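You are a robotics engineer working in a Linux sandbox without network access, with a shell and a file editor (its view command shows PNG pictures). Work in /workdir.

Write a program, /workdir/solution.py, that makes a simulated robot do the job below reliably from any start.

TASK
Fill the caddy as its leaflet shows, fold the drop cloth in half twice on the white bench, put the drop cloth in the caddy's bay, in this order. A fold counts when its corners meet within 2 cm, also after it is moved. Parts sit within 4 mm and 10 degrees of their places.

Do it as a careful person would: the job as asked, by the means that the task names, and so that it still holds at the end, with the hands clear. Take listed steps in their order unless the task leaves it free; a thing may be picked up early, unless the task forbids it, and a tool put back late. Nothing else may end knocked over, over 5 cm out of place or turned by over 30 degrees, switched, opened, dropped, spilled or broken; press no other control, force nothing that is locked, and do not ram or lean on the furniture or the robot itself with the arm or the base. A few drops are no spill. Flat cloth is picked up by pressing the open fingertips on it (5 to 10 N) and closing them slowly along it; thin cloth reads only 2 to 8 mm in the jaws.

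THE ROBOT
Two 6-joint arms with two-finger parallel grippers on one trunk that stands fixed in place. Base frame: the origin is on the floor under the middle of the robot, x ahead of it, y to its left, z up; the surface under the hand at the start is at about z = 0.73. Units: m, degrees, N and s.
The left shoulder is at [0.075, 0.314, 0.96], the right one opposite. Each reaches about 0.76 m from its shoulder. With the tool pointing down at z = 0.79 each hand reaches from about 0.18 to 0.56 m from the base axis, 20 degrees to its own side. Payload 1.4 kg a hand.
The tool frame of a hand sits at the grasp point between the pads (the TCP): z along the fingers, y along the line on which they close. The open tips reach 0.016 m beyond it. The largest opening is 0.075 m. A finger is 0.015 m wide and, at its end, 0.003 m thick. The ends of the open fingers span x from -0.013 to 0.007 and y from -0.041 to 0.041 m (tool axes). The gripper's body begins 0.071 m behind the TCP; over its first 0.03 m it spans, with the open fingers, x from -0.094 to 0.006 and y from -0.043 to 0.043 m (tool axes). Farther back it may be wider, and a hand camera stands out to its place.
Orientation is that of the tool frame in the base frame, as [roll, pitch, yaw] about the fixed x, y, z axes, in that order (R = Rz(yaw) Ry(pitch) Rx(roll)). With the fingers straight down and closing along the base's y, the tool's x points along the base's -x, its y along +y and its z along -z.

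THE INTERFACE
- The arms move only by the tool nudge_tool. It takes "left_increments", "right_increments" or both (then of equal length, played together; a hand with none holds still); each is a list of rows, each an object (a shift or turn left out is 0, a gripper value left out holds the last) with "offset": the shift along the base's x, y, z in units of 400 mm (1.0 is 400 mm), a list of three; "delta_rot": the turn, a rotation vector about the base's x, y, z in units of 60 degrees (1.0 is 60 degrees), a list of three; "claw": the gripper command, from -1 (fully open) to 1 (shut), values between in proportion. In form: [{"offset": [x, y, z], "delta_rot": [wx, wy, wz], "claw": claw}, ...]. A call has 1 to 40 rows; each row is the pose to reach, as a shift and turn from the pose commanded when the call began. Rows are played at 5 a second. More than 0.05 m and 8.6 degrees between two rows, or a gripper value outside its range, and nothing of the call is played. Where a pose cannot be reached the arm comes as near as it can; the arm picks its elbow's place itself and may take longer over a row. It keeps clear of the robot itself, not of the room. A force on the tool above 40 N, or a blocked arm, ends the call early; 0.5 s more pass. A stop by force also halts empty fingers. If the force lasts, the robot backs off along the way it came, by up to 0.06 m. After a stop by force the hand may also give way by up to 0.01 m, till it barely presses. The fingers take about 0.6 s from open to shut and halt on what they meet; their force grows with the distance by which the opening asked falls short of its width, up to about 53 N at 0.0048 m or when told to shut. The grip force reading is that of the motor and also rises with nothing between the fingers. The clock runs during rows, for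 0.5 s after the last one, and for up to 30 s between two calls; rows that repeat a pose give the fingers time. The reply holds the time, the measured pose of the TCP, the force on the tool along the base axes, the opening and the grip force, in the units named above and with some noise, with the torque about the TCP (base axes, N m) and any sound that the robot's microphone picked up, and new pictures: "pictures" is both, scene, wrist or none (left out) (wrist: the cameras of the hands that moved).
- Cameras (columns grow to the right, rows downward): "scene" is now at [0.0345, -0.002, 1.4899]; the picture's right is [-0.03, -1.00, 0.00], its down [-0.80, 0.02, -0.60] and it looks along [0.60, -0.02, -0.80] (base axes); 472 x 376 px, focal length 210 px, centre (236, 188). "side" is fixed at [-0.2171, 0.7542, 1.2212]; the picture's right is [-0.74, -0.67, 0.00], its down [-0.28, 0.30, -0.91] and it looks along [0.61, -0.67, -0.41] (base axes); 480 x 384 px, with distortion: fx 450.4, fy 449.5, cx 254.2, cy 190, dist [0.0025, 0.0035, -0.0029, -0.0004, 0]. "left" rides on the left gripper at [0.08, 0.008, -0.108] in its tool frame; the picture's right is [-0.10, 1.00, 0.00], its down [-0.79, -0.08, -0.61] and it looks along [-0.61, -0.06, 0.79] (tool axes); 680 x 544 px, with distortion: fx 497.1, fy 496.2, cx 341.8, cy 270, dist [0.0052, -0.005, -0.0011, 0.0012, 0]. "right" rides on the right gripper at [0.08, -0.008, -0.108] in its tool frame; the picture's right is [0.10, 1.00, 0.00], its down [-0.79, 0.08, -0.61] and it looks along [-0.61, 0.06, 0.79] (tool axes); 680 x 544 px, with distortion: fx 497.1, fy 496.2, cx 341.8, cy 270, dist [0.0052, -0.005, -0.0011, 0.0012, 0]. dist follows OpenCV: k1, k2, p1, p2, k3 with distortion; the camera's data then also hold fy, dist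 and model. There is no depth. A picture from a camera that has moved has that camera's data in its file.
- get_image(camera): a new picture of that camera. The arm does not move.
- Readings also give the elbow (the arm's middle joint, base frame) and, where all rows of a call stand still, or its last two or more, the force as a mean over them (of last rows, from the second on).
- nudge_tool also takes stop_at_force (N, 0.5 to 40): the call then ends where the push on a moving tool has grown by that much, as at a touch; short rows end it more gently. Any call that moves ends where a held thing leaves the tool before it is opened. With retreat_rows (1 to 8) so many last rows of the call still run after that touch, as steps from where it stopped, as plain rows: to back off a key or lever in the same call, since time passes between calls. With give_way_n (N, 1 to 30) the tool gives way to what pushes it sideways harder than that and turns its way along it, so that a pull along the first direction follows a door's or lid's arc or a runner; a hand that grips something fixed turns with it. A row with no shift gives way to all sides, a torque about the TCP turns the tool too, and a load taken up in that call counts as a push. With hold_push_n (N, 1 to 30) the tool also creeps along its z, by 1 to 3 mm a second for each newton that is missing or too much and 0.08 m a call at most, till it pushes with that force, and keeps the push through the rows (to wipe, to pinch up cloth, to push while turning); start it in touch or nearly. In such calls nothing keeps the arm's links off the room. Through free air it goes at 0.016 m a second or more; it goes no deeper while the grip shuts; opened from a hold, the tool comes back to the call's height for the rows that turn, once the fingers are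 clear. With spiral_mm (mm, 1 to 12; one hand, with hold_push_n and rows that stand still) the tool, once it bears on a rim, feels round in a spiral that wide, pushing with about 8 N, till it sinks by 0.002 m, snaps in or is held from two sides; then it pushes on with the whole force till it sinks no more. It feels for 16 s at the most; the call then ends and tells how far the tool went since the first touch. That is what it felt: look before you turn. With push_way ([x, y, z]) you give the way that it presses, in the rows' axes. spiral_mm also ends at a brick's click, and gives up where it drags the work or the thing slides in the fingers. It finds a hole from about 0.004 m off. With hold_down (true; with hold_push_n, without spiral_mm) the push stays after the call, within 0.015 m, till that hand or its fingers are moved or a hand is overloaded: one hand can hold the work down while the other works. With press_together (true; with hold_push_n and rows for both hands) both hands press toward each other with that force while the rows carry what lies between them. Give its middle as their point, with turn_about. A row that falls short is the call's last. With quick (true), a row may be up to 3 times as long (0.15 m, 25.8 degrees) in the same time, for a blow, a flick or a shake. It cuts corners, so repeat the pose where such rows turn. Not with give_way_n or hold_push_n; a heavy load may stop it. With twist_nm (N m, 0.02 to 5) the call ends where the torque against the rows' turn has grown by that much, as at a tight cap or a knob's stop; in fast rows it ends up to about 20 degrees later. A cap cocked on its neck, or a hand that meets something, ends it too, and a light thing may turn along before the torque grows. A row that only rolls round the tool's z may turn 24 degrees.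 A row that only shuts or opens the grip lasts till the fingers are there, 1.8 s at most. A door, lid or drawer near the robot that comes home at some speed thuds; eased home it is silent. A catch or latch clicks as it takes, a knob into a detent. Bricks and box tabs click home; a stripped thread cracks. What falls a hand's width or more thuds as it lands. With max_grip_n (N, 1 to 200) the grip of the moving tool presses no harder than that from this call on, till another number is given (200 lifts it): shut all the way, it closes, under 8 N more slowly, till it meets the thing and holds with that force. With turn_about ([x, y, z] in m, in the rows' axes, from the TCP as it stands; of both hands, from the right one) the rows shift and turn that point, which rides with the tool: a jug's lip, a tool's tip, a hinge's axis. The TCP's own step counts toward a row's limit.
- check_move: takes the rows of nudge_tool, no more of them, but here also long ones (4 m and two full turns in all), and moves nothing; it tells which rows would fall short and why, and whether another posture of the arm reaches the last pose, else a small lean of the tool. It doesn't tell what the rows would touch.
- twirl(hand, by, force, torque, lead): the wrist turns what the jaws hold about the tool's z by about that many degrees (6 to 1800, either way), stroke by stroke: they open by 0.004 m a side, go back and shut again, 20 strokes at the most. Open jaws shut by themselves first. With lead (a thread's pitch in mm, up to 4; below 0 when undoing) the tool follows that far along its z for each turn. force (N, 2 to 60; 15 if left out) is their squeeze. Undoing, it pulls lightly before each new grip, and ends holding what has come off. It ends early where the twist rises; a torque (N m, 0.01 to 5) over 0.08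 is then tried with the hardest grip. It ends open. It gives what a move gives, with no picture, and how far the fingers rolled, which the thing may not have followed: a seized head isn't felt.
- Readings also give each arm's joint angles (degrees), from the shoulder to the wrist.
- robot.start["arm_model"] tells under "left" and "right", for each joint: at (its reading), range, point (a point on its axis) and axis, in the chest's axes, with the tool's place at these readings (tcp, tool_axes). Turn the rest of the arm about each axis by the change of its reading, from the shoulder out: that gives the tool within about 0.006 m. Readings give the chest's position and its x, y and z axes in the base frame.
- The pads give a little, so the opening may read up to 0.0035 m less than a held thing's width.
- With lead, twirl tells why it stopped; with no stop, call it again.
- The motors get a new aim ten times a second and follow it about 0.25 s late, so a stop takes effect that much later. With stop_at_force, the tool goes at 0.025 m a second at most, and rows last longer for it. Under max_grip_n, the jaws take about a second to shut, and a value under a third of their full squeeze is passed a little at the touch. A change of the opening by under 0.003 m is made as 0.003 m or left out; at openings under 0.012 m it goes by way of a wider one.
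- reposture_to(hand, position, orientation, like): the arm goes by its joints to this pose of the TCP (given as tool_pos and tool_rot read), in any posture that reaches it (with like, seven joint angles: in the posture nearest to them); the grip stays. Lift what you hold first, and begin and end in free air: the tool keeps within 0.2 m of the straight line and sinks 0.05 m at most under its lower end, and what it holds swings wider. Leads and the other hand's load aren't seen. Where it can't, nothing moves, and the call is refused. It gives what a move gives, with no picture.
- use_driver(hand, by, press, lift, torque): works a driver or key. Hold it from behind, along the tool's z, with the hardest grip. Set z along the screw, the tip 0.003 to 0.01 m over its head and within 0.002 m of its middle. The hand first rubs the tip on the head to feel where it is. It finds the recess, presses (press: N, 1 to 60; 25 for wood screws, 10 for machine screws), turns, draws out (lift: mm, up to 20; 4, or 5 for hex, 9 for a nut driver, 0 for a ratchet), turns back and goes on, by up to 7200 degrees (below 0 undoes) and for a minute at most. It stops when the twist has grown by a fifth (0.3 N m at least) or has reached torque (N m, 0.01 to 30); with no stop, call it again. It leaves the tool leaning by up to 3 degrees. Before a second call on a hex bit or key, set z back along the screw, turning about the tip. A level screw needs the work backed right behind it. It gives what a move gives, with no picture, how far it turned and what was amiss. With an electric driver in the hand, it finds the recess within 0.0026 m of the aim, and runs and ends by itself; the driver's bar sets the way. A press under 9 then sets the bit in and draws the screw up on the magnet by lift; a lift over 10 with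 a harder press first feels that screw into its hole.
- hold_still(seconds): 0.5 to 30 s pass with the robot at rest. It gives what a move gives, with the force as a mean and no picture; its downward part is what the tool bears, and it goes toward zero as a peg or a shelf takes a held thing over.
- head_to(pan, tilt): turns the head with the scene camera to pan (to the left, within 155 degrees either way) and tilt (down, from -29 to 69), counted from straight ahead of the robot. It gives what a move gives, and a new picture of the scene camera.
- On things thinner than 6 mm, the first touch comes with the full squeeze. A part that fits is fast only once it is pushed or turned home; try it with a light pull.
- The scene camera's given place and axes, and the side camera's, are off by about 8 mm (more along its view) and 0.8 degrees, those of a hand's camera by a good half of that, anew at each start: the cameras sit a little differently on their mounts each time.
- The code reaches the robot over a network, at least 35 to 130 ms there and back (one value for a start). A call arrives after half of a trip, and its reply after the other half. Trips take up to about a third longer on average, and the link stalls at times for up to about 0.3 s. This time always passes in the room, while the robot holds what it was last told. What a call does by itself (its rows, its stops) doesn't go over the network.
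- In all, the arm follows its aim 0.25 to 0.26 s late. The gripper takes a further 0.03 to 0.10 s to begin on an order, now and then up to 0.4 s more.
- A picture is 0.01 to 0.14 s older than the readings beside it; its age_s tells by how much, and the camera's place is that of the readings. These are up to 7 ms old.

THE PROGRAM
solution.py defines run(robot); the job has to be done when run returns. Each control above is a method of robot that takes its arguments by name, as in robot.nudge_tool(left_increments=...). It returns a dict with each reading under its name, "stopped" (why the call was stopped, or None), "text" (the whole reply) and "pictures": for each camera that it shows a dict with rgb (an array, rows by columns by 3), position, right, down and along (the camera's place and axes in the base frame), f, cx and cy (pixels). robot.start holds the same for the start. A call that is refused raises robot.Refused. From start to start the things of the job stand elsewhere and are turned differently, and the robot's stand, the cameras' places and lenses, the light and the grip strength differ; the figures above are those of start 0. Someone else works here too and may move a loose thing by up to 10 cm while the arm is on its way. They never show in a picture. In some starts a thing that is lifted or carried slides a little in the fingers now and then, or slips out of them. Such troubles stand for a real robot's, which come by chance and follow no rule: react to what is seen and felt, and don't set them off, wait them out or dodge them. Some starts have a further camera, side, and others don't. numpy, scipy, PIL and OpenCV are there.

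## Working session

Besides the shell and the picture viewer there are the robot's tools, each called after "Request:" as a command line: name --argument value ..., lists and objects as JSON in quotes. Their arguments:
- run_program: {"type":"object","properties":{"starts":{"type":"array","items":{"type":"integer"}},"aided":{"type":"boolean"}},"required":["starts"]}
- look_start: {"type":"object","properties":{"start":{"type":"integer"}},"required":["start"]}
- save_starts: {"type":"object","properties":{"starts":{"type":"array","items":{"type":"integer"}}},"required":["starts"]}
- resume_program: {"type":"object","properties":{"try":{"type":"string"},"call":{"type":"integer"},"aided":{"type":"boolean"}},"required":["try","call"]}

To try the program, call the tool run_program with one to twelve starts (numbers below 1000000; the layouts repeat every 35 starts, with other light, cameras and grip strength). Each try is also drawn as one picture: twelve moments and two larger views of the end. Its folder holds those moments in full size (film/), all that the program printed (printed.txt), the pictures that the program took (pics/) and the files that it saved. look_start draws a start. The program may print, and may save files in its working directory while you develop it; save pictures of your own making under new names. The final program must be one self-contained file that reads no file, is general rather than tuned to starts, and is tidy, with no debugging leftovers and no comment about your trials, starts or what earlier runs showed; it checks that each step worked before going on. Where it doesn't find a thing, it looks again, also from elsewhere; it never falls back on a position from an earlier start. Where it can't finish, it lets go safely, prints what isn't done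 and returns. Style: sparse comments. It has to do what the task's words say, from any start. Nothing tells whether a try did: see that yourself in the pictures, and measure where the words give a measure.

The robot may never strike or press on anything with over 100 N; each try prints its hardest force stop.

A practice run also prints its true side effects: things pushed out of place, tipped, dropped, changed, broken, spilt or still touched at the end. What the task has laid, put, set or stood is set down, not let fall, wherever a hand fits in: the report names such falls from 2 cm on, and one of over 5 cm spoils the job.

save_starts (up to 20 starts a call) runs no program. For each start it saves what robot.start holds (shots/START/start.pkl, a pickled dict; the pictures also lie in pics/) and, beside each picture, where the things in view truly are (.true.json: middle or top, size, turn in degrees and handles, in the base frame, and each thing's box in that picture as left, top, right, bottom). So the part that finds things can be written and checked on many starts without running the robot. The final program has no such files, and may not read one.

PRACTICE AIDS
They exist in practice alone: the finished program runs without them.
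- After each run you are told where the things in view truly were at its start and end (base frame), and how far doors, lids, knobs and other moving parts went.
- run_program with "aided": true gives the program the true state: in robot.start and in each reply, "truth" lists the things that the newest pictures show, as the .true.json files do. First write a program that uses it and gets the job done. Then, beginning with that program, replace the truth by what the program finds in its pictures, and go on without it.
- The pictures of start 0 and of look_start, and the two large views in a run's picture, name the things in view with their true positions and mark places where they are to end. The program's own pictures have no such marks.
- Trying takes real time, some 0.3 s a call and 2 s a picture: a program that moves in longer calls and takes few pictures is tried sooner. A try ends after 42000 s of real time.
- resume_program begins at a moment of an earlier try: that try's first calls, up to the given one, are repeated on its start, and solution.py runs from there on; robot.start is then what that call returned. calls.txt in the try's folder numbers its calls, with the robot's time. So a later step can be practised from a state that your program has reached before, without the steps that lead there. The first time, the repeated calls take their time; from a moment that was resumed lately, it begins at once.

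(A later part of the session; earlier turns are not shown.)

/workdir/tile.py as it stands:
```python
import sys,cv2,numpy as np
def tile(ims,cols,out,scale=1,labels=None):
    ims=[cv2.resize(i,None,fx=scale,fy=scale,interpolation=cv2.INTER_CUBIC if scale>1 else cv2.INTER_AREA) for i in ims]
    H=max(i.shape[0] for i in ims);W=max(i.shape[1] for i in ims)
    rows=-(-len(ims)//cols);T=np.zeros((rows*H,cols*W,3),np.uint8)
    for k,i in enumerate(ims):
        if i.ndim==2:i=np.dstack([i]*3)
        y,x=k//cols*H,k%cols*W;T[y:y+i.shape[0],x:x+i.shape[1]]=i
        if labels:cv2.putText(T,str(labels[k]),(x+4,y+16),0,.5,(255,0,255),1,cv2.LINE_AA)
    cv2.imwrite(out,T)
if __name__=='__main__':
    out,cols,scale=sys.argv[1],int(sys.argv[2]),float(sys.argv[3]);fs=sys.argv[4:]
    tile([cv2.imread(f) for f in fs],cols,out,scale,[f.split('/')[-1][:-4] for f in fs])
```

```bash
cd /workdir && cat src/b_arm.py && sed -n '/^class Sheet/,/^def /p' src/d_marks.py
```

```text
class Arm:
    """One arm: its calibration, and commands that lead each joint by its friction lag."""

    def __init__(self, name, start):
        self.name = name
        self.side = 1 if name == 'left' else -1
        self.base = np.array([0.06, 0.3 * self.side, 0])
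        self.offsets, self.shift, self.tilt = np.zeros(6), np.zeros(3), np.zeros(3)
        self.read(start)
        self.aim = self.q.copy()
        self.opening = OPEN
        self.lag = np.stack([np.zeros(6), radians([0.25, 1.1, 0.8, 0.6, 0.7, 0.7])], 1)
        self.lag_cov = np.tile(np.diag(radians([0.3, 0.25]) ** 2), (6, 1, 1))
        camera = start['pictures'][name]
        p, R = forward(self.base, self.q)[:2]
        self.eye = R.T @ (camera['position'] - p), R.T @ camera_axes(camera)
        self.attempt, self.failures, self.shyness = None, [], 0

    @contextmanager
    def wary(self):
        """If the step fails, keep away from the pose that was attempted, and from the trunk if the arm was stopped."""
        try:
            yield
        except Trouble as trouble:
            log('TROUBLE', trouble)  #D
            self.failures.append(self.attempt)
            self.shyness += 0.005 * isinstance(trouble, Blocked)

    def take_heart(self):
        self.failures, self.shyness = [], 0

    def read(self, reply):
        R = Rotation.from_euler('xyz', reply[self.name + '_tool_rot'], degrees=True).as_matrix()
        self.q = inverse(self.base, np.array(reply[self.name + '_tool_pos']), R)
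        self.width = reply[self.name + '_width']
        self.force = np.array(reply[self.name + '_contact_force'])

    @property
    def mount(self):
        """The shift and turn by which the whole arm is off."""
        pivot, R = self.base + 0.96 * UP, turn(self.tilt + [0.002 * self.side, -0.015, 0])
        return pivot - R @ pivot + self.shift, R

    def chain(self, q=None):
        """Like forward, but as the arm truly stands."""
        origin, M = self.mount
        p, R, points, axes = forward(self.base, (self.q if q is None else q) + self.offsets)
        return p @ M.T + origin, M @ R, points @ M.T + origin, axes @ M.T

    def pose(self, q=None):
        return self.chain(q)[:2]

    def joints(self, p, R):
        origin, M = self.mount
        return inverse(self.base, (p - origin) @ M, M.T @ R) - self.offsets

    def slack(self, p, R):
        """How far the joints stay from their limits, in radians; negative out of reach."""
        return margins(self.joints(p, R)).min(-1)

    def jacobian(self, point):
        """How a point that rides with the tool moves with each joint."""
        _, _, origins, axes = self.chain()
        return np.cross(axes, point - origins).T

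    def raised(self, p, R, z):
        """The pose lifted to at least that height, and drawn in as far as the reach demands."""
        if z <= p[2]:
            return p, R
        points = at_height(p, z) - np.outer(np.arange(0, 0.15, 0.005), level(bearing(p - self.base)))
        return points[np.argmax(self.slack(points, R) > 0.03)], R

    def line(self, poses, start=None):
        """Joint path along straight lines through the poses."""
        q = self.q if start is None else start
        path, (p0, R0) = [q[None]], self.pose(q)
        for p, R in poses:
            w = turn_of(R @ R0.T)
            t = np.linspace(0, 1, 2 + int(max(norm(p - p0) / 0.01, norm(w) / 0.04)))[1:, None]
            path.append(self.joints(p0 + t * (p - p0), turn(t * w) @ R0))
            p0, R0 = p, R
        return self.checked(np.vstack(path))

    def arc(self, pose, start=None):
        """Joint path that turns all joints evenly."""
        q, goal = self.q if start is None else start, self.joints(*pose)
        return self.checked(np.linspace(q, goal, 2 + int(np.abs(goal - q).max() / 0.03)))

    def checked(self, path):
        if (margins(path[1:]) + [0, 0, 0.2, 0, 0, 0]).min() < -0.07:
            raise Trouble(f'the {self.name} hand cannot reach')
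        return path

    def effort(self, path):
        """Progress along a joint path, in rows at full speed."""
        p, R = forward(self.base, path)[:2]
        shifts, turns = norm(np.diff(p, axis=0), axis=1), norm(turn_of(R[1:] @ R[:-1].mT), axis=1)
        return np.r_[0, np.cumsum(np.maximum(shifts / 0.04, turns / 0.125) + 1e-6)]

    def lead(self, path):
        """Commands that drag the joints along the path."""
        middle, half = self.lag.T
        aims, aim, q = [], self.aim, self.q
        for goal in path:
            moving = np.abs(goal - q) > 0.08 * half + radians(0.02)
            aim = np.where(moving, goal + middle + half * np.sign(goal - q), aim)
            q = np.where(moving, goal, q)
            aims.append(np.clip(aim, JOINT_LOW, JOINT_HIGH))
        return aims

    def pushing(self, force):
        """The command with which the fingertips press with this force where they are."""
        p, R, origins, axes = forward(self.base, self.q + self.offsets)
        give = np.cross(axes, p + 0.014 * R[:, 2] - origins) @ force / STIFFNESS
        middle, half = self.lag.T
        return self.q + middle + give + np.clip(give, -half, half)

    def learn(self, before, aims):
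        """Update each joint's dead band from the lag that is left after a free move."""
        middle, half = self.lag.T
        if np.abs(self.aim - self.q - middle).max() > radians(5):
            return
        q, way = before, np.zeros(6)
        for aim in aims:
            dragged = np.clip(q, aim - middle - half, aim - middle + half)
            way = np.where(np.abs(dragged - q) > 1e-4, np.sign(dragged - q), way)
            q = dragged
        for j in np.flatnonzero(way):
            h = np.array([1, way[j]])
            travel = min(np.abs(self.q - before).max(), 0.5)
            cov = self.lag_cov[j] + np.diag(radians([0.3, 0.15]) ** 2) * (travel + 0.02)
            gain = cov @ h / (h @ cov @ h + radians(0.15) ** 2)
            self.lag[j] += gain * (self.aim[j] - self.q[j] - h @ self.lag[j])
            self.lag_cov[j] = cov - np.outer(gain, h @ cov)
        self.lag[:, 1] = np.clip(self.lag[:, 1], radians(0.1), radians(2))
        self.lag[:, 0] = np.clip(self.lag[:, 0], *(self.aim - self.q + np.outer([-1.2, 1.2], self.lag[:, 1])))

    def forget_aim(self):
        """The robot has reset its command to about where the arm is."""
        self.aim = self.q.copy()
        self.lag[:, 0] = 0
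        self.lag_cov[:] = np.diag(radians([0.6, 0.1]) ** 2)


def camera_axes(picture):
    u, _, vt = np.linalg.svd(np.c_[picture['right'], picture['down'], picture['along']])
    return u @ vt


class Body:
    """Plays joint paths on the robot."""

    def __init__(self, robot):
        self.robot = robot
        self.left, self.right = self.arms = Arm('left', robot.start), Arm('right', robot.start)
        self.reply = robot.start

    def call(self, control, **arguments):
        self.reply = getattr(self.robot, control)(**arguments)
        for arm in self.arms:
            arm.read(self.reply)
        return self.reply

    def send(self, aims, openings=None, **options):
        """One call through the commanded joint angles; steps that are too long are split."""
        poses = {arm: [forward(arm.base, q)[:2] for q in [arm.aim, *aims[arm]]] for arm in aims}
        count = len(next(iter(aims.values())))
        widths = {arm: np.r_[arm.opening, np.broadcast_to((openings or {}).get(arm, arm.opening), count)] for arm in aims}
        rows = {arm: [] for arm in aims}
        for i in range(count):
            steps = {arm: (way[i + 1][0] - way[i][0], turn_of(way[i + 1][1] @ way[i][1].T)) for arm, way in poses.items()}
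            parts = 1 + int(max(max(norm(d) / 0.049, norm(w) / 0.147) for d, w in steps.values()))
            for arm, (d, w) in steps.items():
                p, R = poses[arm][i]
                rows[arm] += [(p + t * d, turn(t * w) @ R, widths[arm][i + 1]) for t in np.arange(1, parts + 1) / parts]
        origin = {arm: poses[arm][0] for arm in aims}
        total = len(next(iter(rows.values())))
        for first in range(0, total, 40):
            arguments = dict(options)
            if first + 40 < total:
                arguments.pop('pictures', None)
            for arm in aims:
                p0, R0 = origin[arm]
                arguments[arm.name + '_increments'] = [
                    {'offset': ((p - p0) / 0.4).tolist(), 'delta_rot': (turn_of(R @ R0.T) * 3 / pi).tolist(),
                     'claw': float(np.clip(1 - 2 * width / OPEN, -1, 1))} for p, R, width in rows[arm][first:first + 40]]
                origin[arm] = rows[arm][first:first + 40][-1][:2]
            reply = self.call('nudge_tool', **arguments)
            short = [arm for arm in aims if reply['stopped'] or f'{arm.name} hand out of reach' in reply['text']]
            for arm in aims:
                arm.aim, arm.opening = aims[arm][-1], widths[arm][-1]
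            for arm in short:
                arm.forget_aim()
            if short:
                return False
        return True

    def move(self, paths, speed=1.0, openings=None, free=True, rest=0, **options):
        """Run joint paths together, easing in and out. False if the robot stopped short."""
        efforts = {arm: arm.effort(path) for arm, path in paths.items()}
        length = max(effort[-1] for effort in efforts.values()) / speed
        pace = [1.0]
        while sum(pace) < length:
            i = np.arange(len(pace) + 1)
            pace = np.minimum(1, np.minimum(0.5 * (i + 1), 0.25 * 2.0 ** i[::-1]))
        t = np.r_[np.cumsum(pace) / sum(pace), np.ones(rest)]
        before = {arm: arm.q for arm in paths}
        aims = {arm: arm.lead(np.stack([np.interp(t * efforts[arm][-1], efforts[arm], joint) for joint in path.T], 1))
                for arm, path in paths.items()}
        done = self.send(aims, openings, **options)
        if done and free:
            for arm in paths:
                arm.learn(before[arm], aims[arm])
        return done

    def reach(self, goals, within=0.002, tries=3, speed=0.5, **options):
        """Straight to the goal poses, then correct what is left."""
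        for _ in range(tries):
            if not self.move({arm: arm.line([pose]) for arm, pose in goals.items()}, speed, **options):
                return False
            goals = {arm: (p, R) for arm, (p, R) in goals.items()
                     if norm(arm.pose()[0] - p) > within or norm(turn_of(arm.pose()[1] @ R.T)) > 10 * within}
            if not goals:
                break
        return True

    def inch(self, arm, *steps, free=True, **options):
        """Turn a few joints by these steps in turn, while their friction holds the others."""
        middle, half = arm.lag.T
        before, q, aims = arm.q, arm.q, []
        for step in steps:
            rows = 2 + int(np.abs(step).max() / 0.015)
            aims += list(q + middle + half * np.sign(step) + np.outer(np.arange(1, rows + 1) / rows, step))
            q = q + step
        done = self.send({arm: aims + aims[-1:]}, **options)
        if done and free:
            arm.learn(before, aims)
        return done

    def ease(self, *arms):
        """Stop pushing, without moving."""
        return self.send({arm: [arm.q + arm.lag[:, 0]] * 2 for arm in arms})

    def grip(self, openings, rows=1, **options):
        """Change the openings evenly over some rows while the arms stand still."""
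        ramps = {arm: np.linspace(min(arm.opening, arm.width) if width < arm.width else arm.width, width, rows + 1)[1:]
                 for arm, width in openings.items()}
        return self.send({arm: [arm.aim] * rows for arm in openings}, ramps, **options)
class Sheet(Landmark):
    """The cloth while it lies open."""
    HALF, STRIPES = np.array([0.1995, 0.1472]), [(0.0276, 0.034), (0.0416, 0.048)]
    SPOTS = [(-109.3, -24.4, 3.1, TEAL), (-93, -3.6, 2.6, GREY), (-89, -24.7, 5.2, OCHRE), (-73.5, 102.3, 3, GREY),
             (-59.4, -2.5, 5.7, GREY), (-21.6, 6.9, 4.8, TEAL), (6.7, -75.2, 4.4, TEAL), (82.5, -29.8, 5.4, OCHRE), (96.7, -83.4, 4.4, OCHRE)]

    def spots(self, count=9, origin=0.0015 * UP):
        """The paint spots printed on the cloth."""
        return Edges.join([Edges.circle(np.array([x, y, 0]) / 1000 + origin, radius / 1000, 12, CREAM - paint)
                           for x, y, radius, paint in self.SPOTS[:count]])

    def lines(self, eye):
        x, y = self.HALF
        far = eye[2] > 0.6
        parts = box_outline(eye, (-x, -y, 0.001), (x, y, 0.001), CLOTH_EDGE, 0.03 if far else 0.015)
        step = (60, 35, -10) if far else CREAM - STRIPE
        for outer, inner in [(0.0276, 0.048)] if far else self.STRIPES:
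            for low, high in ((x - inner, x - outer), (outer - x, inner - x)):
                parts += stripe_outline(eye, (low, -y, 0.0015), (high, y, 0.0015), step, 0.01 if far else 0.024)
        return Edges.join(parts)

    def shape(self, eye):
        return self.lines(eye) if eye[2] > 0.6 else Edges.join([self.lines(eye), self.spots()])


class Half(Sheet):
    """The cloth folded once, from the middle of its open edge; x runs to the crease."""

    def spots(self):
        return super().spots(6, (self.HALF[0], 0, 0.004))

    def lines(self, eye):
        length, y = self.HALF
        parts = box_outline(eye, (0, -y, 0.001), (length - 0.004, y, 0.0035), CLOTH_EDGE, 0.015)
        for low, high in self.STRIPES:
            parts += stripe_outline(eye, (low, -y, 0.0035), (high, y, 0.0035), CREAM - STRIPE, 0.012)
        return Edges.join(parts)


class Quarter(Landmark):
    """The corners of the cloth folded twice; x runs to the first crease and y to the second."""

    def __init__(self, place, floor=0):
        super().__init__(place)
        self.floor = floor

    def shape(self, eye):
        low, top, step = self.floor + 0.003, self.floor + 0.007, (-30, -45, -55) if self.floor else CLOTH_EDGE
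        parts = [Edges.line((0, 0, low), (0.12, 0, low), 24, step), Edges.line((0, 0.06, low), (0, 0, low), 14, step)]
        for near, far in Sheet.STRIPES:
            end, outer, _, inner, tip, *_ = stripe_outline(eye, (near, 0, top), (far, 0.045, top), CREAM - STRIPE, 0.005)
            parts += [end, outer, inner] + [tip] * 4
        return Edges.join(parts)


class Patch(Landmark):
    """The cloth's lines close to a point, and its spots some way round it."""

    def __init__(self, cloth, view, centre):
        super().__init__(cloth.place)
        self.near = Edges.join([edges[norm(edges.points - cloth.local(centre), axis=1) < reach]
                                for edges, reach in ((cloth.lines(cloth.local(view.p)), 0.06), (cloth.spots(), 0.17))])

    def shape(self, eye):
        return self.near


def sweep(mark, views, reach, step, yaws, gap):
```

```bash
cd /workdir && cat dev/x22.py && cat /tmp/an.py && cat dev/an.py && cat dev/dc.sh
```

```text
exec(open('/workdir/dev/report.py').read())
import json
STARTS = [1, 2, 3, 5, 7, 8, 10, 12, 13, 15, 16, 19]
VARY = {}
_src = open('/workdir/src/p_cloth.py').read(); exec(_src[_src.index('def fit_attitudes'):_src.index('def first_site')].replace('lacks.max() < 0.004', 'lacks.max() < 0.012').replace('max_nfev=40', 'max_nfev=25'))
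ZERO = dict(pull=0, tilt=0, leanL=0, leanR=0, rollL=0, rollR=0, yawL=0, skew=0, depth=30, speed=.25)
def draw(rng):
    u = rng.uniform
    return dict(pull=u(-8, 9), tilt=u(-20, 20), leanL=u(-18, 8), leanR=u(-12, 8), rollL=u(-20, 35), rollR=u(-20, 35), yawL=u(-20, 20), skew=u(-35, 35), depth=u(10, 48), speed=np.exp(u(np.log(.1), np.log(.7))))
class Scan(Folder):
    def state(s):
        (pl, al), (pr, ar) = present(s.left), present(s.right); u = unit(at_height(pr - pl, 0)); v = s.way
        return np.r_[1000 * (norm(pl - pr) - s.span), 1000 * (pl - pr)[2], np.degrees([wrap(al[0] - bearing(u)), al[1:] @ u[:2], -al[1:] @ v[:2], wrap(ar[0] - bearing(-u)), -ar[1:] @ u[:2], -ar[1:] @ v[:2]])]
    def grab_base(s):
        (pl, al), (pr, ar) = present(s.left), present(s.right); u = unit(at_height(pr - pl, 0)); s.span = norm(at_height(pr - pl, 0))
        s.base = {s.left: (wrap(al[0] - bearing(u)), al[1:] @ u[:2]), s.right: (wrap(ar[0] - bearing(-u)), -ar[1:] @ u[:2])}
    def corners(s):
        c = true_corners(s)
        return np.zeros((4, 3)) if c is None else 1000 * (c - c.mean(0)) @ np.c_[s.u, s.way, UP]
    def result(s, tag, V, st, hang):
        c = s.corners(); sp = max(norm(p - q) for p in c for q in c)
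        e, xo = (c[3] - c[0] + c[2] - c[1])[:2] / 2
        log('   SCAN', json.dumps(dict(tag=tag, n=s.robot.n, V=V, state=np.round(st, 1).tolist(), hang=hang.round(1).tolist(), laid=c.round(1).tolist(), e=-e, xo=xo, spread=sp, w=[a.width for a in s.arms])))
        return -e, xo, sp
    def redrape(s, tag, hang, goal, drag, V):
        way, u = s.way, s.u
        begin, top = goal - (hang + drag + 0.02) * way, BENCH + hang + 0.024
        low = top + abs(V['tilt']) / 2000
        bent = at_height(begin + 0.04 * way + 0.04 * np.tan(radians(V['skew'])) * u, top - 0.012 - V['depth'] / 1000); end = at_height(goal, BENCH + 0.009)
        cs = np.array([end, at_height(goal - .4 * hang * way, BENCH + .5 * hang), at_height(goal - .8 * hang * way, BENCH + .9 * hang), at_height(begin, low + .008), at_height(begin, low - .012), *np.linspace(bent, end, 5)])
        odd = np.array([0, .4, .8, 1, 1, 1, .7, .4, .2, 0]); tips, wishes = {}, {}
        for arm, k in ((s.left, 'L'), (s.right, 'R')):
            inward = u * arm.side; yaw0, lean0 = s.base[arm]
            t = cs - np.outer(s.span / 2 + odd * V['pull'] / 2000, inward) + np.outer(odd * V['tilt'] / 2000 * arm.side, UP)
            roll = radians(odd * V['roll' + k] + 35 * np.array([1, .6, .2, 0, 0, 0, .25, .5, .75, 1]))
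            lean = np.outer(lean0 + radians(odd * V['lean' + k]), inward) - np.outer(roll, way)
            w = np.c_[unwound(arm, t[4], bearing(inward) + yaw0) + radians(odd * V['yawL']) * (k == 'L'), lean[:, :2]]
            t[0], w[0] = present(arm); w[:, 0] = w[0, 0] + wrap(w[:, 0] - w[0, 0]); tips[arm], wishes[arm] = t, w
        poses = s.plan(tips, wishes, np.array([(10, 10, 10)] + [(.8, .4, .4)] * 2 + [(1.6, 1.2, 1.2)] * 3 + [(.8, .4, .4)] * 4), 0)
        s.move({a: a.line(list(zip(p, R))[1:4]) for a, (p, R) in poses.items()}, .6, rest=2)
        s.move({a: a.line([(p[4], R[4])]) for a, (p, R) in poses.items()}, .25, rest=2)
        st, hung = s.state(), s.corners()
        s.move({a: a.line([(p[5], R[5])]) for a, (p, R) in poses.items()}, V['speed'])
        s.move({a: a.line(list(zip(p, R))[6:]) for a, (p, R) in poses.items()}, .45, rest=1)
        if min(a.width for a in s.arms) < EMPTY: raise Trouble('slipped')
        return s.result(tag, V, st, hung)
    def drape(s, hang, goal, way, spin, drag):
        first = hang > .15; s.grab_base(); s.way = way
        super().drape(hang, goal, way, spin, drag)
        s.u = unit(at_height(present(s.right)[0] - present(s.left)[0], 0)); s.u = unit(s.u - (s.u @ way) * way)
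        tag = 'one' if first else 'two'; e, xo, sp = s.result(tag + '0', ZERO, np.zeros(8), np.zeros((4, 3)))
        if not first and sp > 70: raise Trouble('no catch')
        tried = []
        for i in range(7 if first else 12):
            V = draw(s.rng) if first or i not in (0, 11) else ZERO
            try: e, xo, sp = s.redrape(tag, hang, goal, drag, V)
            except Trouble as t:
                log('   >> skip', t)
                if 'room' not in str(t) and 'reach' not in str(t): raise
                continue
            tried.append((abs(e) + .25 * abs(xo), i, V))
        if first:
            for _, _, V in (sorted(tried)[:2] * 2)[:3]:
                if abs(e) < 1 and -2 < xo < 6: break
                e, xo, sp = s.redrape('one', hang, goal, drag, V)
            s.e = e / 1000
    def fold_again(s, half):
        site = second_site(s.world, s.right); yaw, way = site.place[2], level(site.place[2] + pi / 2)
        poses = s.set_fingers(half, {s.right: ((0.178, -0.0005, 0.003), pi, 26, 0.043), s.left: ((VARY['x'], s.e / 2 - .0003, 0.002), 0, 27, 0.0405)}, 9)
        s.pinch(poses, 9)
        s.drape(0.128, site.world([0.0915, 0.135, 0]), way, yaw - half.place[2], 0.025)
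def run(robot):
    k = STARTS.index(START); VARY['x'] = (.016, .019)[k % 2]; log('   >>', VARY)
    w = fresh_state(Scan, Recorder(robot)); w.first_truth = dict(w.robot.truth); gauge_on(w); t0 = time.time(); w.rng = np.random.default_rng(START)
    w.world.parts = {('seat', name): w.world.seat(name) for name in Caddy.HOLES} | {i: w.world.brush_at_home(i) for i in range(3)}
    for c in PAINTS:
        t = w.robot.truth.get(c + ' paint pot')
        if t and not isinstance(robot, Fake): w.world.parts[c] = Part(c, w.mine(t['centre']) - [0, 0, .022])
    if isinstance(robot, Fake): w.world.parts = {name: w.world.seat(name) for name in Caddy.HOLES}
    try: w.fold_again(w.fold_once(w.find_sheet()))
    except Exception: log(traceback.format_exc()); print('ERR')
    finally: log('real %.0f sim %.0f' % (time.time() - t0, w.reply['time']))
exec(open('/workdir/dev/an.py').read())
D=load('034')
for s in sorted({d['s'] for d in D}):
    print(s,'e',np.array([d['e'] for d in D if d['s']==s and 'one' in d['tag']]),'xo',np.array([d['xo'] for d in D if d['s']==s and 'one' in d['tag']]).round())
    print('   spread',np.array([d['spread'] for d in D if d['s']==s and 'two' in d['tag']]).round())
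names=['pull','tilt','yawL','leanL','rollL','yawR','leanR','rollR','skew','depth','speed']
X=lambda D:[d['state']+[d['V']['skew'],d['V']['depth'],np.log(d['V']['speed'])] for d in D]
O=[d for d in D if d['tag']=='one' and d['s']!=10 and abs(d['e'])<10 and abs(d['xo'])<25]
reg(O,X(O),names,dict(e=[d['e'] for d in O],xo=[d['xo'] for d in O],splay=[np.mean(np.array(d['hang'])[[2,3],1]-np.array(d['hang'])[[1,0],1]) for d in O]))
T=[d for d in D if d['tag']=='two' and d['spread']<60];L=np.array([d['laid'] for d in T]);H=np.array([d['hang'] for d in T])
reg(T,X(T),names,dict(spread=[d['spread'] for d in T],y03=L[:,0,1]-L[:,3,1],y32=L[:,3,1]-L[:,2,1],y12=L[:,1,1]-L[:,2,1],y02=L[:,0,1]-L[:,2,1],x03=L[:,0,0]-L[:,3,0],x12=L[:,1,0]-L[:,2,0],x32=L[:,3,0]-L[:,2,0],h03=H[:,0,1]-H[:,3,1],h32=H[:,3,1]-H[:,2,1],h21=H[:,2,1]-H[:,1,1],z03=H[:,0,2]-H[:,3,2],z12=H[:,1,2]-H[:,2,2]))
import sys,json,glob,numpy as np
np.set_printoptions(precision=1,suppress=True,linewidth=200)
def load(run):
    D=[]
    for f in sorted(glob.glob(f'/workdir/runs/{run}_start*/log.txt')):
        s=int(f.split('start')[1].split('/')[0])
        D+=[dict(json.loads(l.split('SCAN')[1]),s=s) for l in open(f) if 'SCAN' in l]
    return D
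def reg(D,X,names,ys):
    S=sorted({d['s'] for d in D});F=np.array([[d['s']==s for s in S] for d in D],float);X=np.array(X,float);sd=X.std(0);A=np.c_[(X-X.mean(0))/sd,F]
    print('n',len(D),' '*7+' '.join('%7s'%n for n in names));print('mean        '+' '.join('%7.1f'%v for v in X.mean(0)));print('sd          '+' '.join('%7.1f'%v for v in sd))
    for name,y in ys.items():
        y=np.array(y,float);b=np.linalg.lstsq(A,y,rcond=None)[0];r=y-A@b;s2=r@r/(len(y)-A.shape[1]);se=np.sqrt(s2*np.diag(np.linalg.pinv(A.T@A)))
        print('%-11s '%name+' '.join('%6.1f%s'%(v,'*' if abs(v)>2.2*e else ' ') for v,e in zip(b[:len(names)],se)),'| mean %.1f sd %.1f res %.1f'%(y.mean(),y.std(),np.sqrt(s2)))
#!/bin/bash
# dc.sh driver : dry run of a cloth driver on ten starts
cd /workdir; export OMP_NUM_THREADS=1
timeout 550 python dev/dryc.py $1 ${A:-1 2 3 7 10 19} > /tmp/a.txt 2>&1 & timeout 550 python dev/dryc.py $1 ${B:-5 8 12 13 15 16} > /tmp/b.txt 2>&1; wait
cat /tmp/a.txt /tmp/b.txt | grep -v "${HIDE:-GAPS 0.00[0-3]}" | grep -v '^ *File\|^ *[~^]\|^Trace\|^$' | grep -v 'GAPS sidle 0.0[2-9]\|GAPS sidle 0.[1-9]' | sed 's/np.int64//g' | tr -s ' ' | tr '\n' ';' | sed 's/--/\n--/g; s/GAPS //g'
```

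```bash
cd /workdir && for r in 033 034; do for s in 1 2 3 5 7 8 10 12 13 15 16 19; do echo "== $r $s"; grep -E "GAPS" runs/${r}_start$s/log.txt | grep '|' | sed -n '3p'; grep -E "located Half" runs/${r}_start$s/log.txt | head -1 | cut -c1-200; done; done 2>&1 | head -80
```

```text
== 033 1
   GAPS 0.000  2/4 9/11 7/8 1/47 | 0/0 0/0 0/0 0/0
   >> 53 t90 located Half [ 0.3602  0.0754 -0.9497] share 0.86 [[2.4,1.1],[3.8,-2.0],[7.7,-3.5],[6.8,0.4]] 
== 033 2
   GAPS 0.000  2/4 10/13 9/9 2/48 | 0/0 0/0 0/0 0/0
   >> 48 t85 located Half [ 0.3609  0.0803 -0.9793] share 0.85 [[4.0,2.5],[7.0,-1.2],[12.5,-3.7],[6.8,-0.5]] 
== 033 3
   GAPS 0.001  0/6 7/8 3/9 -3/49 | 0/1 0/1 0/4 1/9
   >> 44 t86 located Half [ 0.3717  0.0793 -0.9724] share 0.90 [[7.4,-0.5],[6.3,-0.9],[9.9,-4.6],[9.3,-3.0]] 
== 033 5
   GAPS 0.001  2/5 14/16 10/9 5/38 | 0/1 0/0 0/2 2/7
   >> 58 t95 located Half [ 0.362   0.1276 -0.9663] share 0.92 [[2.0,0.2],[5.4,-2.4],[10.7,-3.7],[7.4,-2.5]] 
== 033 7
   GAPS 0.001  1/2 3/5 -1/10 -6/39 | 0/0 0/1 0/5 2/12
   >> 35 t78 located Half [ 0.3405  0.0787 -0.8758] share 0.88 [[1.6,2.1],[3.1,-1.2],[6.1,-2.3],[7.4,1.3]] 
== 033 8
   GAPS 0.000  2/5 11/13 8/8 2/43 | 0/0 0/1 0/5 1/11
   >> 42 t86 located Half [ 0.352   0.1101 -0.9141] share 0.88 [[2.4,2.1],[5.1,-1.9],[11.7,-3.2],[11.9,-0.2]] 
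== 033 10
   GAPS 0.001  1/2 6/8 1/3 -5/29 | 0/0 0/1 1/4 4/11
   >> 48 t95 located Half [ 0.3347  0.1236 -0.8563] share 0.84 [[26.1,-25.6],[3.8,0.1],[6.8,-2.6],[23.3,-27.2]] 
== 033 12
   GAPS 0.001  2/3 7/9 3/7 -2/43 | 0/1 0/0 0/0 0/2
   >> 70 t106 located Half [ 0.3538  0.0787 -0.9289] share 0.88 [[2.5,1.5],[4.7,-0.5],[8.5,-2.1],[8.5,-0.4]] 
== 033 13
   GAPS 0.002  3/8 14/20 8/16 0/30 | 0/1 0/0 0/5 -1/13
   >> 45 t88 located Half [ 0.351   0.1977 -0.9201] share 0.93 [[2.8,1.8],[4.2,-1.3],[10.2,-3.3],[8.0,0.3]] 
== 033 15
   GAPS 0.001  2/3 7/8 3/7 -3/44 | 0/1 0/0 0/1 0/3
   >> 50 t88 located Half [ 0.3559  0.0773 -0.9415] share 0.84 [[2.5,1.2],[5.7,-2.8],[8.7,-3.8],[6.4,-0.3]] 
== 033 16
   GAPS 0.001  0/1 -1/3 -5/10 -18/39 | 0/3 0/1 0/0 0/0
   >> 34 t74 located Half [ 0.3456  0.0557 -0.8844] share 0.90 [[1.2,2.7],[2.4,-0.9],[5.7,-4.8],[4.5,-1.2]] 
== 033 19
   GAPS 0.001  2/3 9/11 7/9 0/46 | 0/4 0/1 0/0 0/0
   >> 49 t88 located Half [ 0.3591  0.0813 -0.9473] share 0.93 [[2.3,2.4],[5.6,-1.3],[7.5,-3.8],[6.1,0.9]] 
== 034 1
   GAPS 0.000  2/4 9/11 6/8 0/45 | 0/0 0/0 0/0 0/0
   >> 126 t262 located Half [ 0.3452  0.0721 -0.8812] share 0.88 [[3.2,0.4],[4.1,-1.5],[8.1,-6.1],[5.0,-3.7]] 
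== 034 2
   GAPS 0.001  2/4 10/13 9/10 2/48 | 0/0 0/0 0/0 0/0
   >> 112 t247 located Half [ 0.355   0.0799 -0.9221] share 0.87 [[3.4,3.7],[4.3,0.3],[8.7,-0.4],[16.4,2.8]] 
== 034 3
   GAPS 0.001  0/6 7/8 4/9 -2/49 | 0/0 0/1 0/4 1/9
   >> 112 t266 located Half [ 0.3687  0.083  -0.9531] share 0.85 [[10.2,-1.9],[6.0,-0.4],[12.0,-2.3],[17.1,-0.7]] 
== 034 5
   GAPS 0.001  2/5 13/17 10/11 4/38 | 0/3 0/1 0/3 2/8
   >> 84 t188 located Half [ 0.35    0.1266 -0.9121] share 0.92 [[3.3,1.4],[5.0,-2.2],[8.5,-1.1],[11.1,1.5]] 
== 034 7
   GAPS 0.001  1/2 3/5 -1/10 -5/40 | 0/0 0/2 0/6 2/13
   >> 131 t259 located Half [ 0.3391  0.0777 -0.8652] share 0.87 [[-0.2,4.2],[0.3,0.4],[2.7,-2.9],[4.4,0.3]] 
== 034 8
   GAPS 0.001  2/5 11/13 8/8 2/42 | 0/0 0/1 0/4 1/11
   >> 118 t253 located Half [ 0.3463  0.1074 -0.8822] share 0.86 [[2.9,1.2],[5.4,-2.6],[9.4,-7.2],[3.3,-3.1]] 
== 034 10
   GAPS 0.002  1/3 6/8 1/7 -6/28 | 0/0 0/1 1/4 4/12
== 034 12
   GAPS 0.000  2/3 8/9 3/11 -2/42 | 0/2 0/0 0/0 0/2
   >> 124 t260 located Half [ 0.3471  0.0766 -0.8636] share 0.89 [[2.7,2.2],[4.2,-2.0],[3.2,1.5],[9.7,2.8]] 
== 034 13
   GAPS 0.001  3/8 14/20 8/16 0/30 | 0/1 0/1 0/5 -1/13
   >> 118 t255 located Half [ 0.3469  0.2005 -0.8822] share 0.90 [[5.6,0.1],[2.8,-2.0],[6.4,-2.4],[16.4,-1.0]] 
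== 034 15
   GAPS 0.001  1/3 7/8 3/7 -3/44 | 0/1 0/0 0/1 0/3
   >> 103 t230 located Half [ 0.3481  0.08   -0.9038] share 0.83 [[2.9,1.1],[6.2,-2.8],[8.4,-3.2],[7.2,0.2]] 
== 034 16
   GAPS 0.001  0/1 -1/3 -5/9 -19/40 | 0/2 0/0 0/0 0/0
   >> 108 t243 located Half [ 0.3462  0.0551 -0.8706] share 0.90 [[2.2,5.4],[2.9,1.5],[3.8,-0.6],[11.0,2.0]] 
== 034 19
   GAPS 0.001  2/3 9/11 7/9 0/47 | 0/4 0/1 0/0 0/0
   >> 123 t262 located Half [ 0.3486  0.0777 -0.8833] share 0.89 [[2.4,3.7],[3.9,-0.5],[38.2,-2.4],[38.3,0.5]] 
```

```bash
cd /workdir && python /tmp/an.py 2>&1 | cut -c1-200 | head -60
```

```text
1 e [-2.2 -2.2 -3.  -3.2 -2.  -2.2 -3.7 -5.4 -5.4 -4.  -4.7] xo [ 3.  3.  2.  4.  2.  3. 10.  3.  3.  3.  3.]
   spread [150.]
2 e [-2.2 -2.7 -1.8 -1.1 -0.7 -1.   2.  -2.3  0.4 -0.8 -1.3] xo [ 3.  6.  8.  7. 11.  8. 10.  6. 11. 10.  9.]
   spread [14. 16. 20. 16. 22. 15. 18. 16. 18. 17. 18. 16. 18.]
3 e [-3.2 -0.4 -1.5 -4.7 -3.8 -0.2 -7.7 -4.6 -3.4 -2.2 -0.9] xo [4. 8. 4. 3. 1. 2. 6. 5. 6. 4. 6.]
   spread [12. 15. 16. 14. 15. 18. 18. 23. 21. 11. 21. 16. 20.]
5 e [-0.1  3.2 -6.6 -3.9 -5.4 -7.1 -4.9 -8.1  0.4] xo [ 3.  5.  6.  5.  4. 20.  1.  6.  6.]
   spread [11. 17. 20. 25. 23. 19. 17. 23. 18. 21. 24. 19. 19.]
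7 e [ 0.9 -1.1 -2.3 -3.3 -5.6 -4.  -3.9 -6.2 -2.8 -5.2 -2.8] xo [5. 3. 5. 2. 1. 3. 4. 2. 4. 5. 4.]
   spread [153.]
8 e [-2.2 -2.2 -5.6 -3.5 -4.5 -5.5 -3.8 -5.9 -3.  -3.5 -4.4] xo [3. 3. 1. 9. 5. 7. 1. 9. 2. 1. 2.]
   spread [156.]
12 e [-2.  -3.9 -5.1  2.5 -4.9 -4.  -4.6 -5.1  2.3 -4.4  2.1] xo [5. 4. 3. 4. 8. 3. 4. 2. 2. 2. 3.]
   spread [ 11.  10.   9.  18.  15.  20.  19.  28.  32.  35. 157. 152. 157.]
13 e [-0.9  1.4 -3.5 -1.1 -2.4  2.9 -2.2 -2.7  0.7 -2.9 -0.4] xo [6. 8. 4. 4. 4. 9. 3. 2. 8. 7. 7.]
   spread [18. 18. 22. 20. 18. 19. 20. 18. 24. 21. 28. 28. 29.]
15 e [-1.8 -1.8  4.2 -0.  -4.5 -5.5 -3.7 -5.  -1.1 -2.4 -0.4] xo [ 4.  3. 11.  3.  1.  2.  2.  3.  3.  4.  4.]
   spread [14. 12. 17. 15. 16. 15. 18. 18. 15. 18. 17. 14. 17.]
16 e [ -5.5 -13.1  -8.2  -7.3  -2.1 -15.8  -7.7  -8.7  -3.2  -6.5  -1.6] xo [ 5.  8.  4.  5.  4. 12.  5.  2.  4.  6.  5.]
   spread [17. 16. 16. 14. 12. 12. 14. 14. 14. 16. 14. 23. 16.]
19 e [-0.8  0.4 -0.8 -2.5 -4.3  0.6 -4.2 -1.5 -2.4 -1.5 -2.9] xo [ 3.  7.  6.  3.  3.  6.  1.  3. 48. 35. 35.]
   spread [139.]
n 103           pull    tilt    yawL   leanL   rollL    yawR   leanR   rollR    skew   depth   speed
mean           -0.7     1.0    10.3    -1.6     0.5     0.6    13.4    11.9     1.3    29.4    -1.4
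sd              3.5    12.2     7.3     8.7    11.4     1.0     5.9    14.9    19.1    11.5     0.6
e              0.3     0.6*    0.1     0.0    -1.1*    0.2     0.5*    0.9*   -0.2     0.1     0.4  | mean -2.9 sd 2.6 res 1.7
xo             0.7*    0.2     0.3     0.0    -0.2     0.4     0.2    -0.3     0.1     0.4     0.7  | mean 4.7 sd 2.9 res 2.6
splay          0.1     0.1     0.4    -0.2    -0.6    -0.2     0.2     1.0*   -0.2     0.9*    0.0  | mean 6.9 sd 4.1 res 3.2
n 81           pull    tilt    yawL   leanL   rollL    yawR   leanR   rollR    skew   depth   speed
mean           -1.3     4.1     5.6    27.9    14.0   -30.8     3.0    -7.0    -1.4    30.2    -1.4
sd              3.0    11.3    12.0     5.2    13.5     5.5     5.4     8.5    19.0     9.1     0.5
spread         0.6     0.1    -0.6     0.1    -0.4     1.7    -0.5    -1.1    -0.3    -0.3     0.2  | mean 18.4 sd 4.6 res 4.3
y03            0.1     1.3    -0.3     0.1    -0.5     1.1     0.1    -1.1     0.1     0.3     0.1  | mean 13.7 sd 5.4 res 5.2
y32            0.0    -0.6    -0.4     0.1     0.4     0.1    -0.9    -0.3    -0.6    -0.5     0.2  | mean 2.3 sd 3.0 res 2.6
y12            0.5    -0.5     0.6*   -0.1     0.1     1.3    -0.6    -1.2    -0.0     0.1     0.0  | mean 6.6 sd 2.9 res 2.2
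y02            0.2     0.7    -0.7     0.3    -0.1     1.3    -0.8    -1.4    -0.5    -0.1     0.3  | mean 16.0 sd 4.5 res 4.5
x03           -0.4    -0.6     0.3     0.4     0.6    -0.2     1.5     0.1     0.5    -0.2    -0.3  | mean -7.1 sd 3.2 res 2.5
x12            0.2     0.3    -0.4    -0.1    -0.3    -1.5     0.1     1.1     0.2    -0.0     0.1  | mean -4.1 sd 2.3 res 2.0
x32           -0.4    -1.1*   -1.2*   -1.0     0.1    -2.1    -2.2     0.7     0.2    -0.1    -0.4  | mean 4.8 sd 5.4 res 3.0
h03            0.8     0.9     0.5     1.2    -1.6*    3.6     1.9     0.4    -0.6    -0.7     0.7  | mean 10.3 sd 5.9 res 4.5
h32           -1.5     1.2     0.1     0.2     1.7*   -1.6    -2.6    -1.2     0.2    -0.6    -0.7  | mean 11.8 sd 6.8 res 4.5
h21           -1.7*   -0.2    -0.6     0.5     1.0     0.1     0.0    -0.5    -0.3     0.2     0.4  | mean 0.2 sd 3.9 res 3.1
z03            0.0     0.2    -0.8*   -0.5    -0.3     0.7    -0.2    -0.7    -0.1    -0.2     0.6  | mean 5.2 sd 3.2 res 2.5
z12            0.3     0.8*    0.0     1.0*    1.3*   -0.4    -0.8    -0.9    -0.1    -0.0     0.3  | mean 9.0 sd 2.7 res 1.7
```

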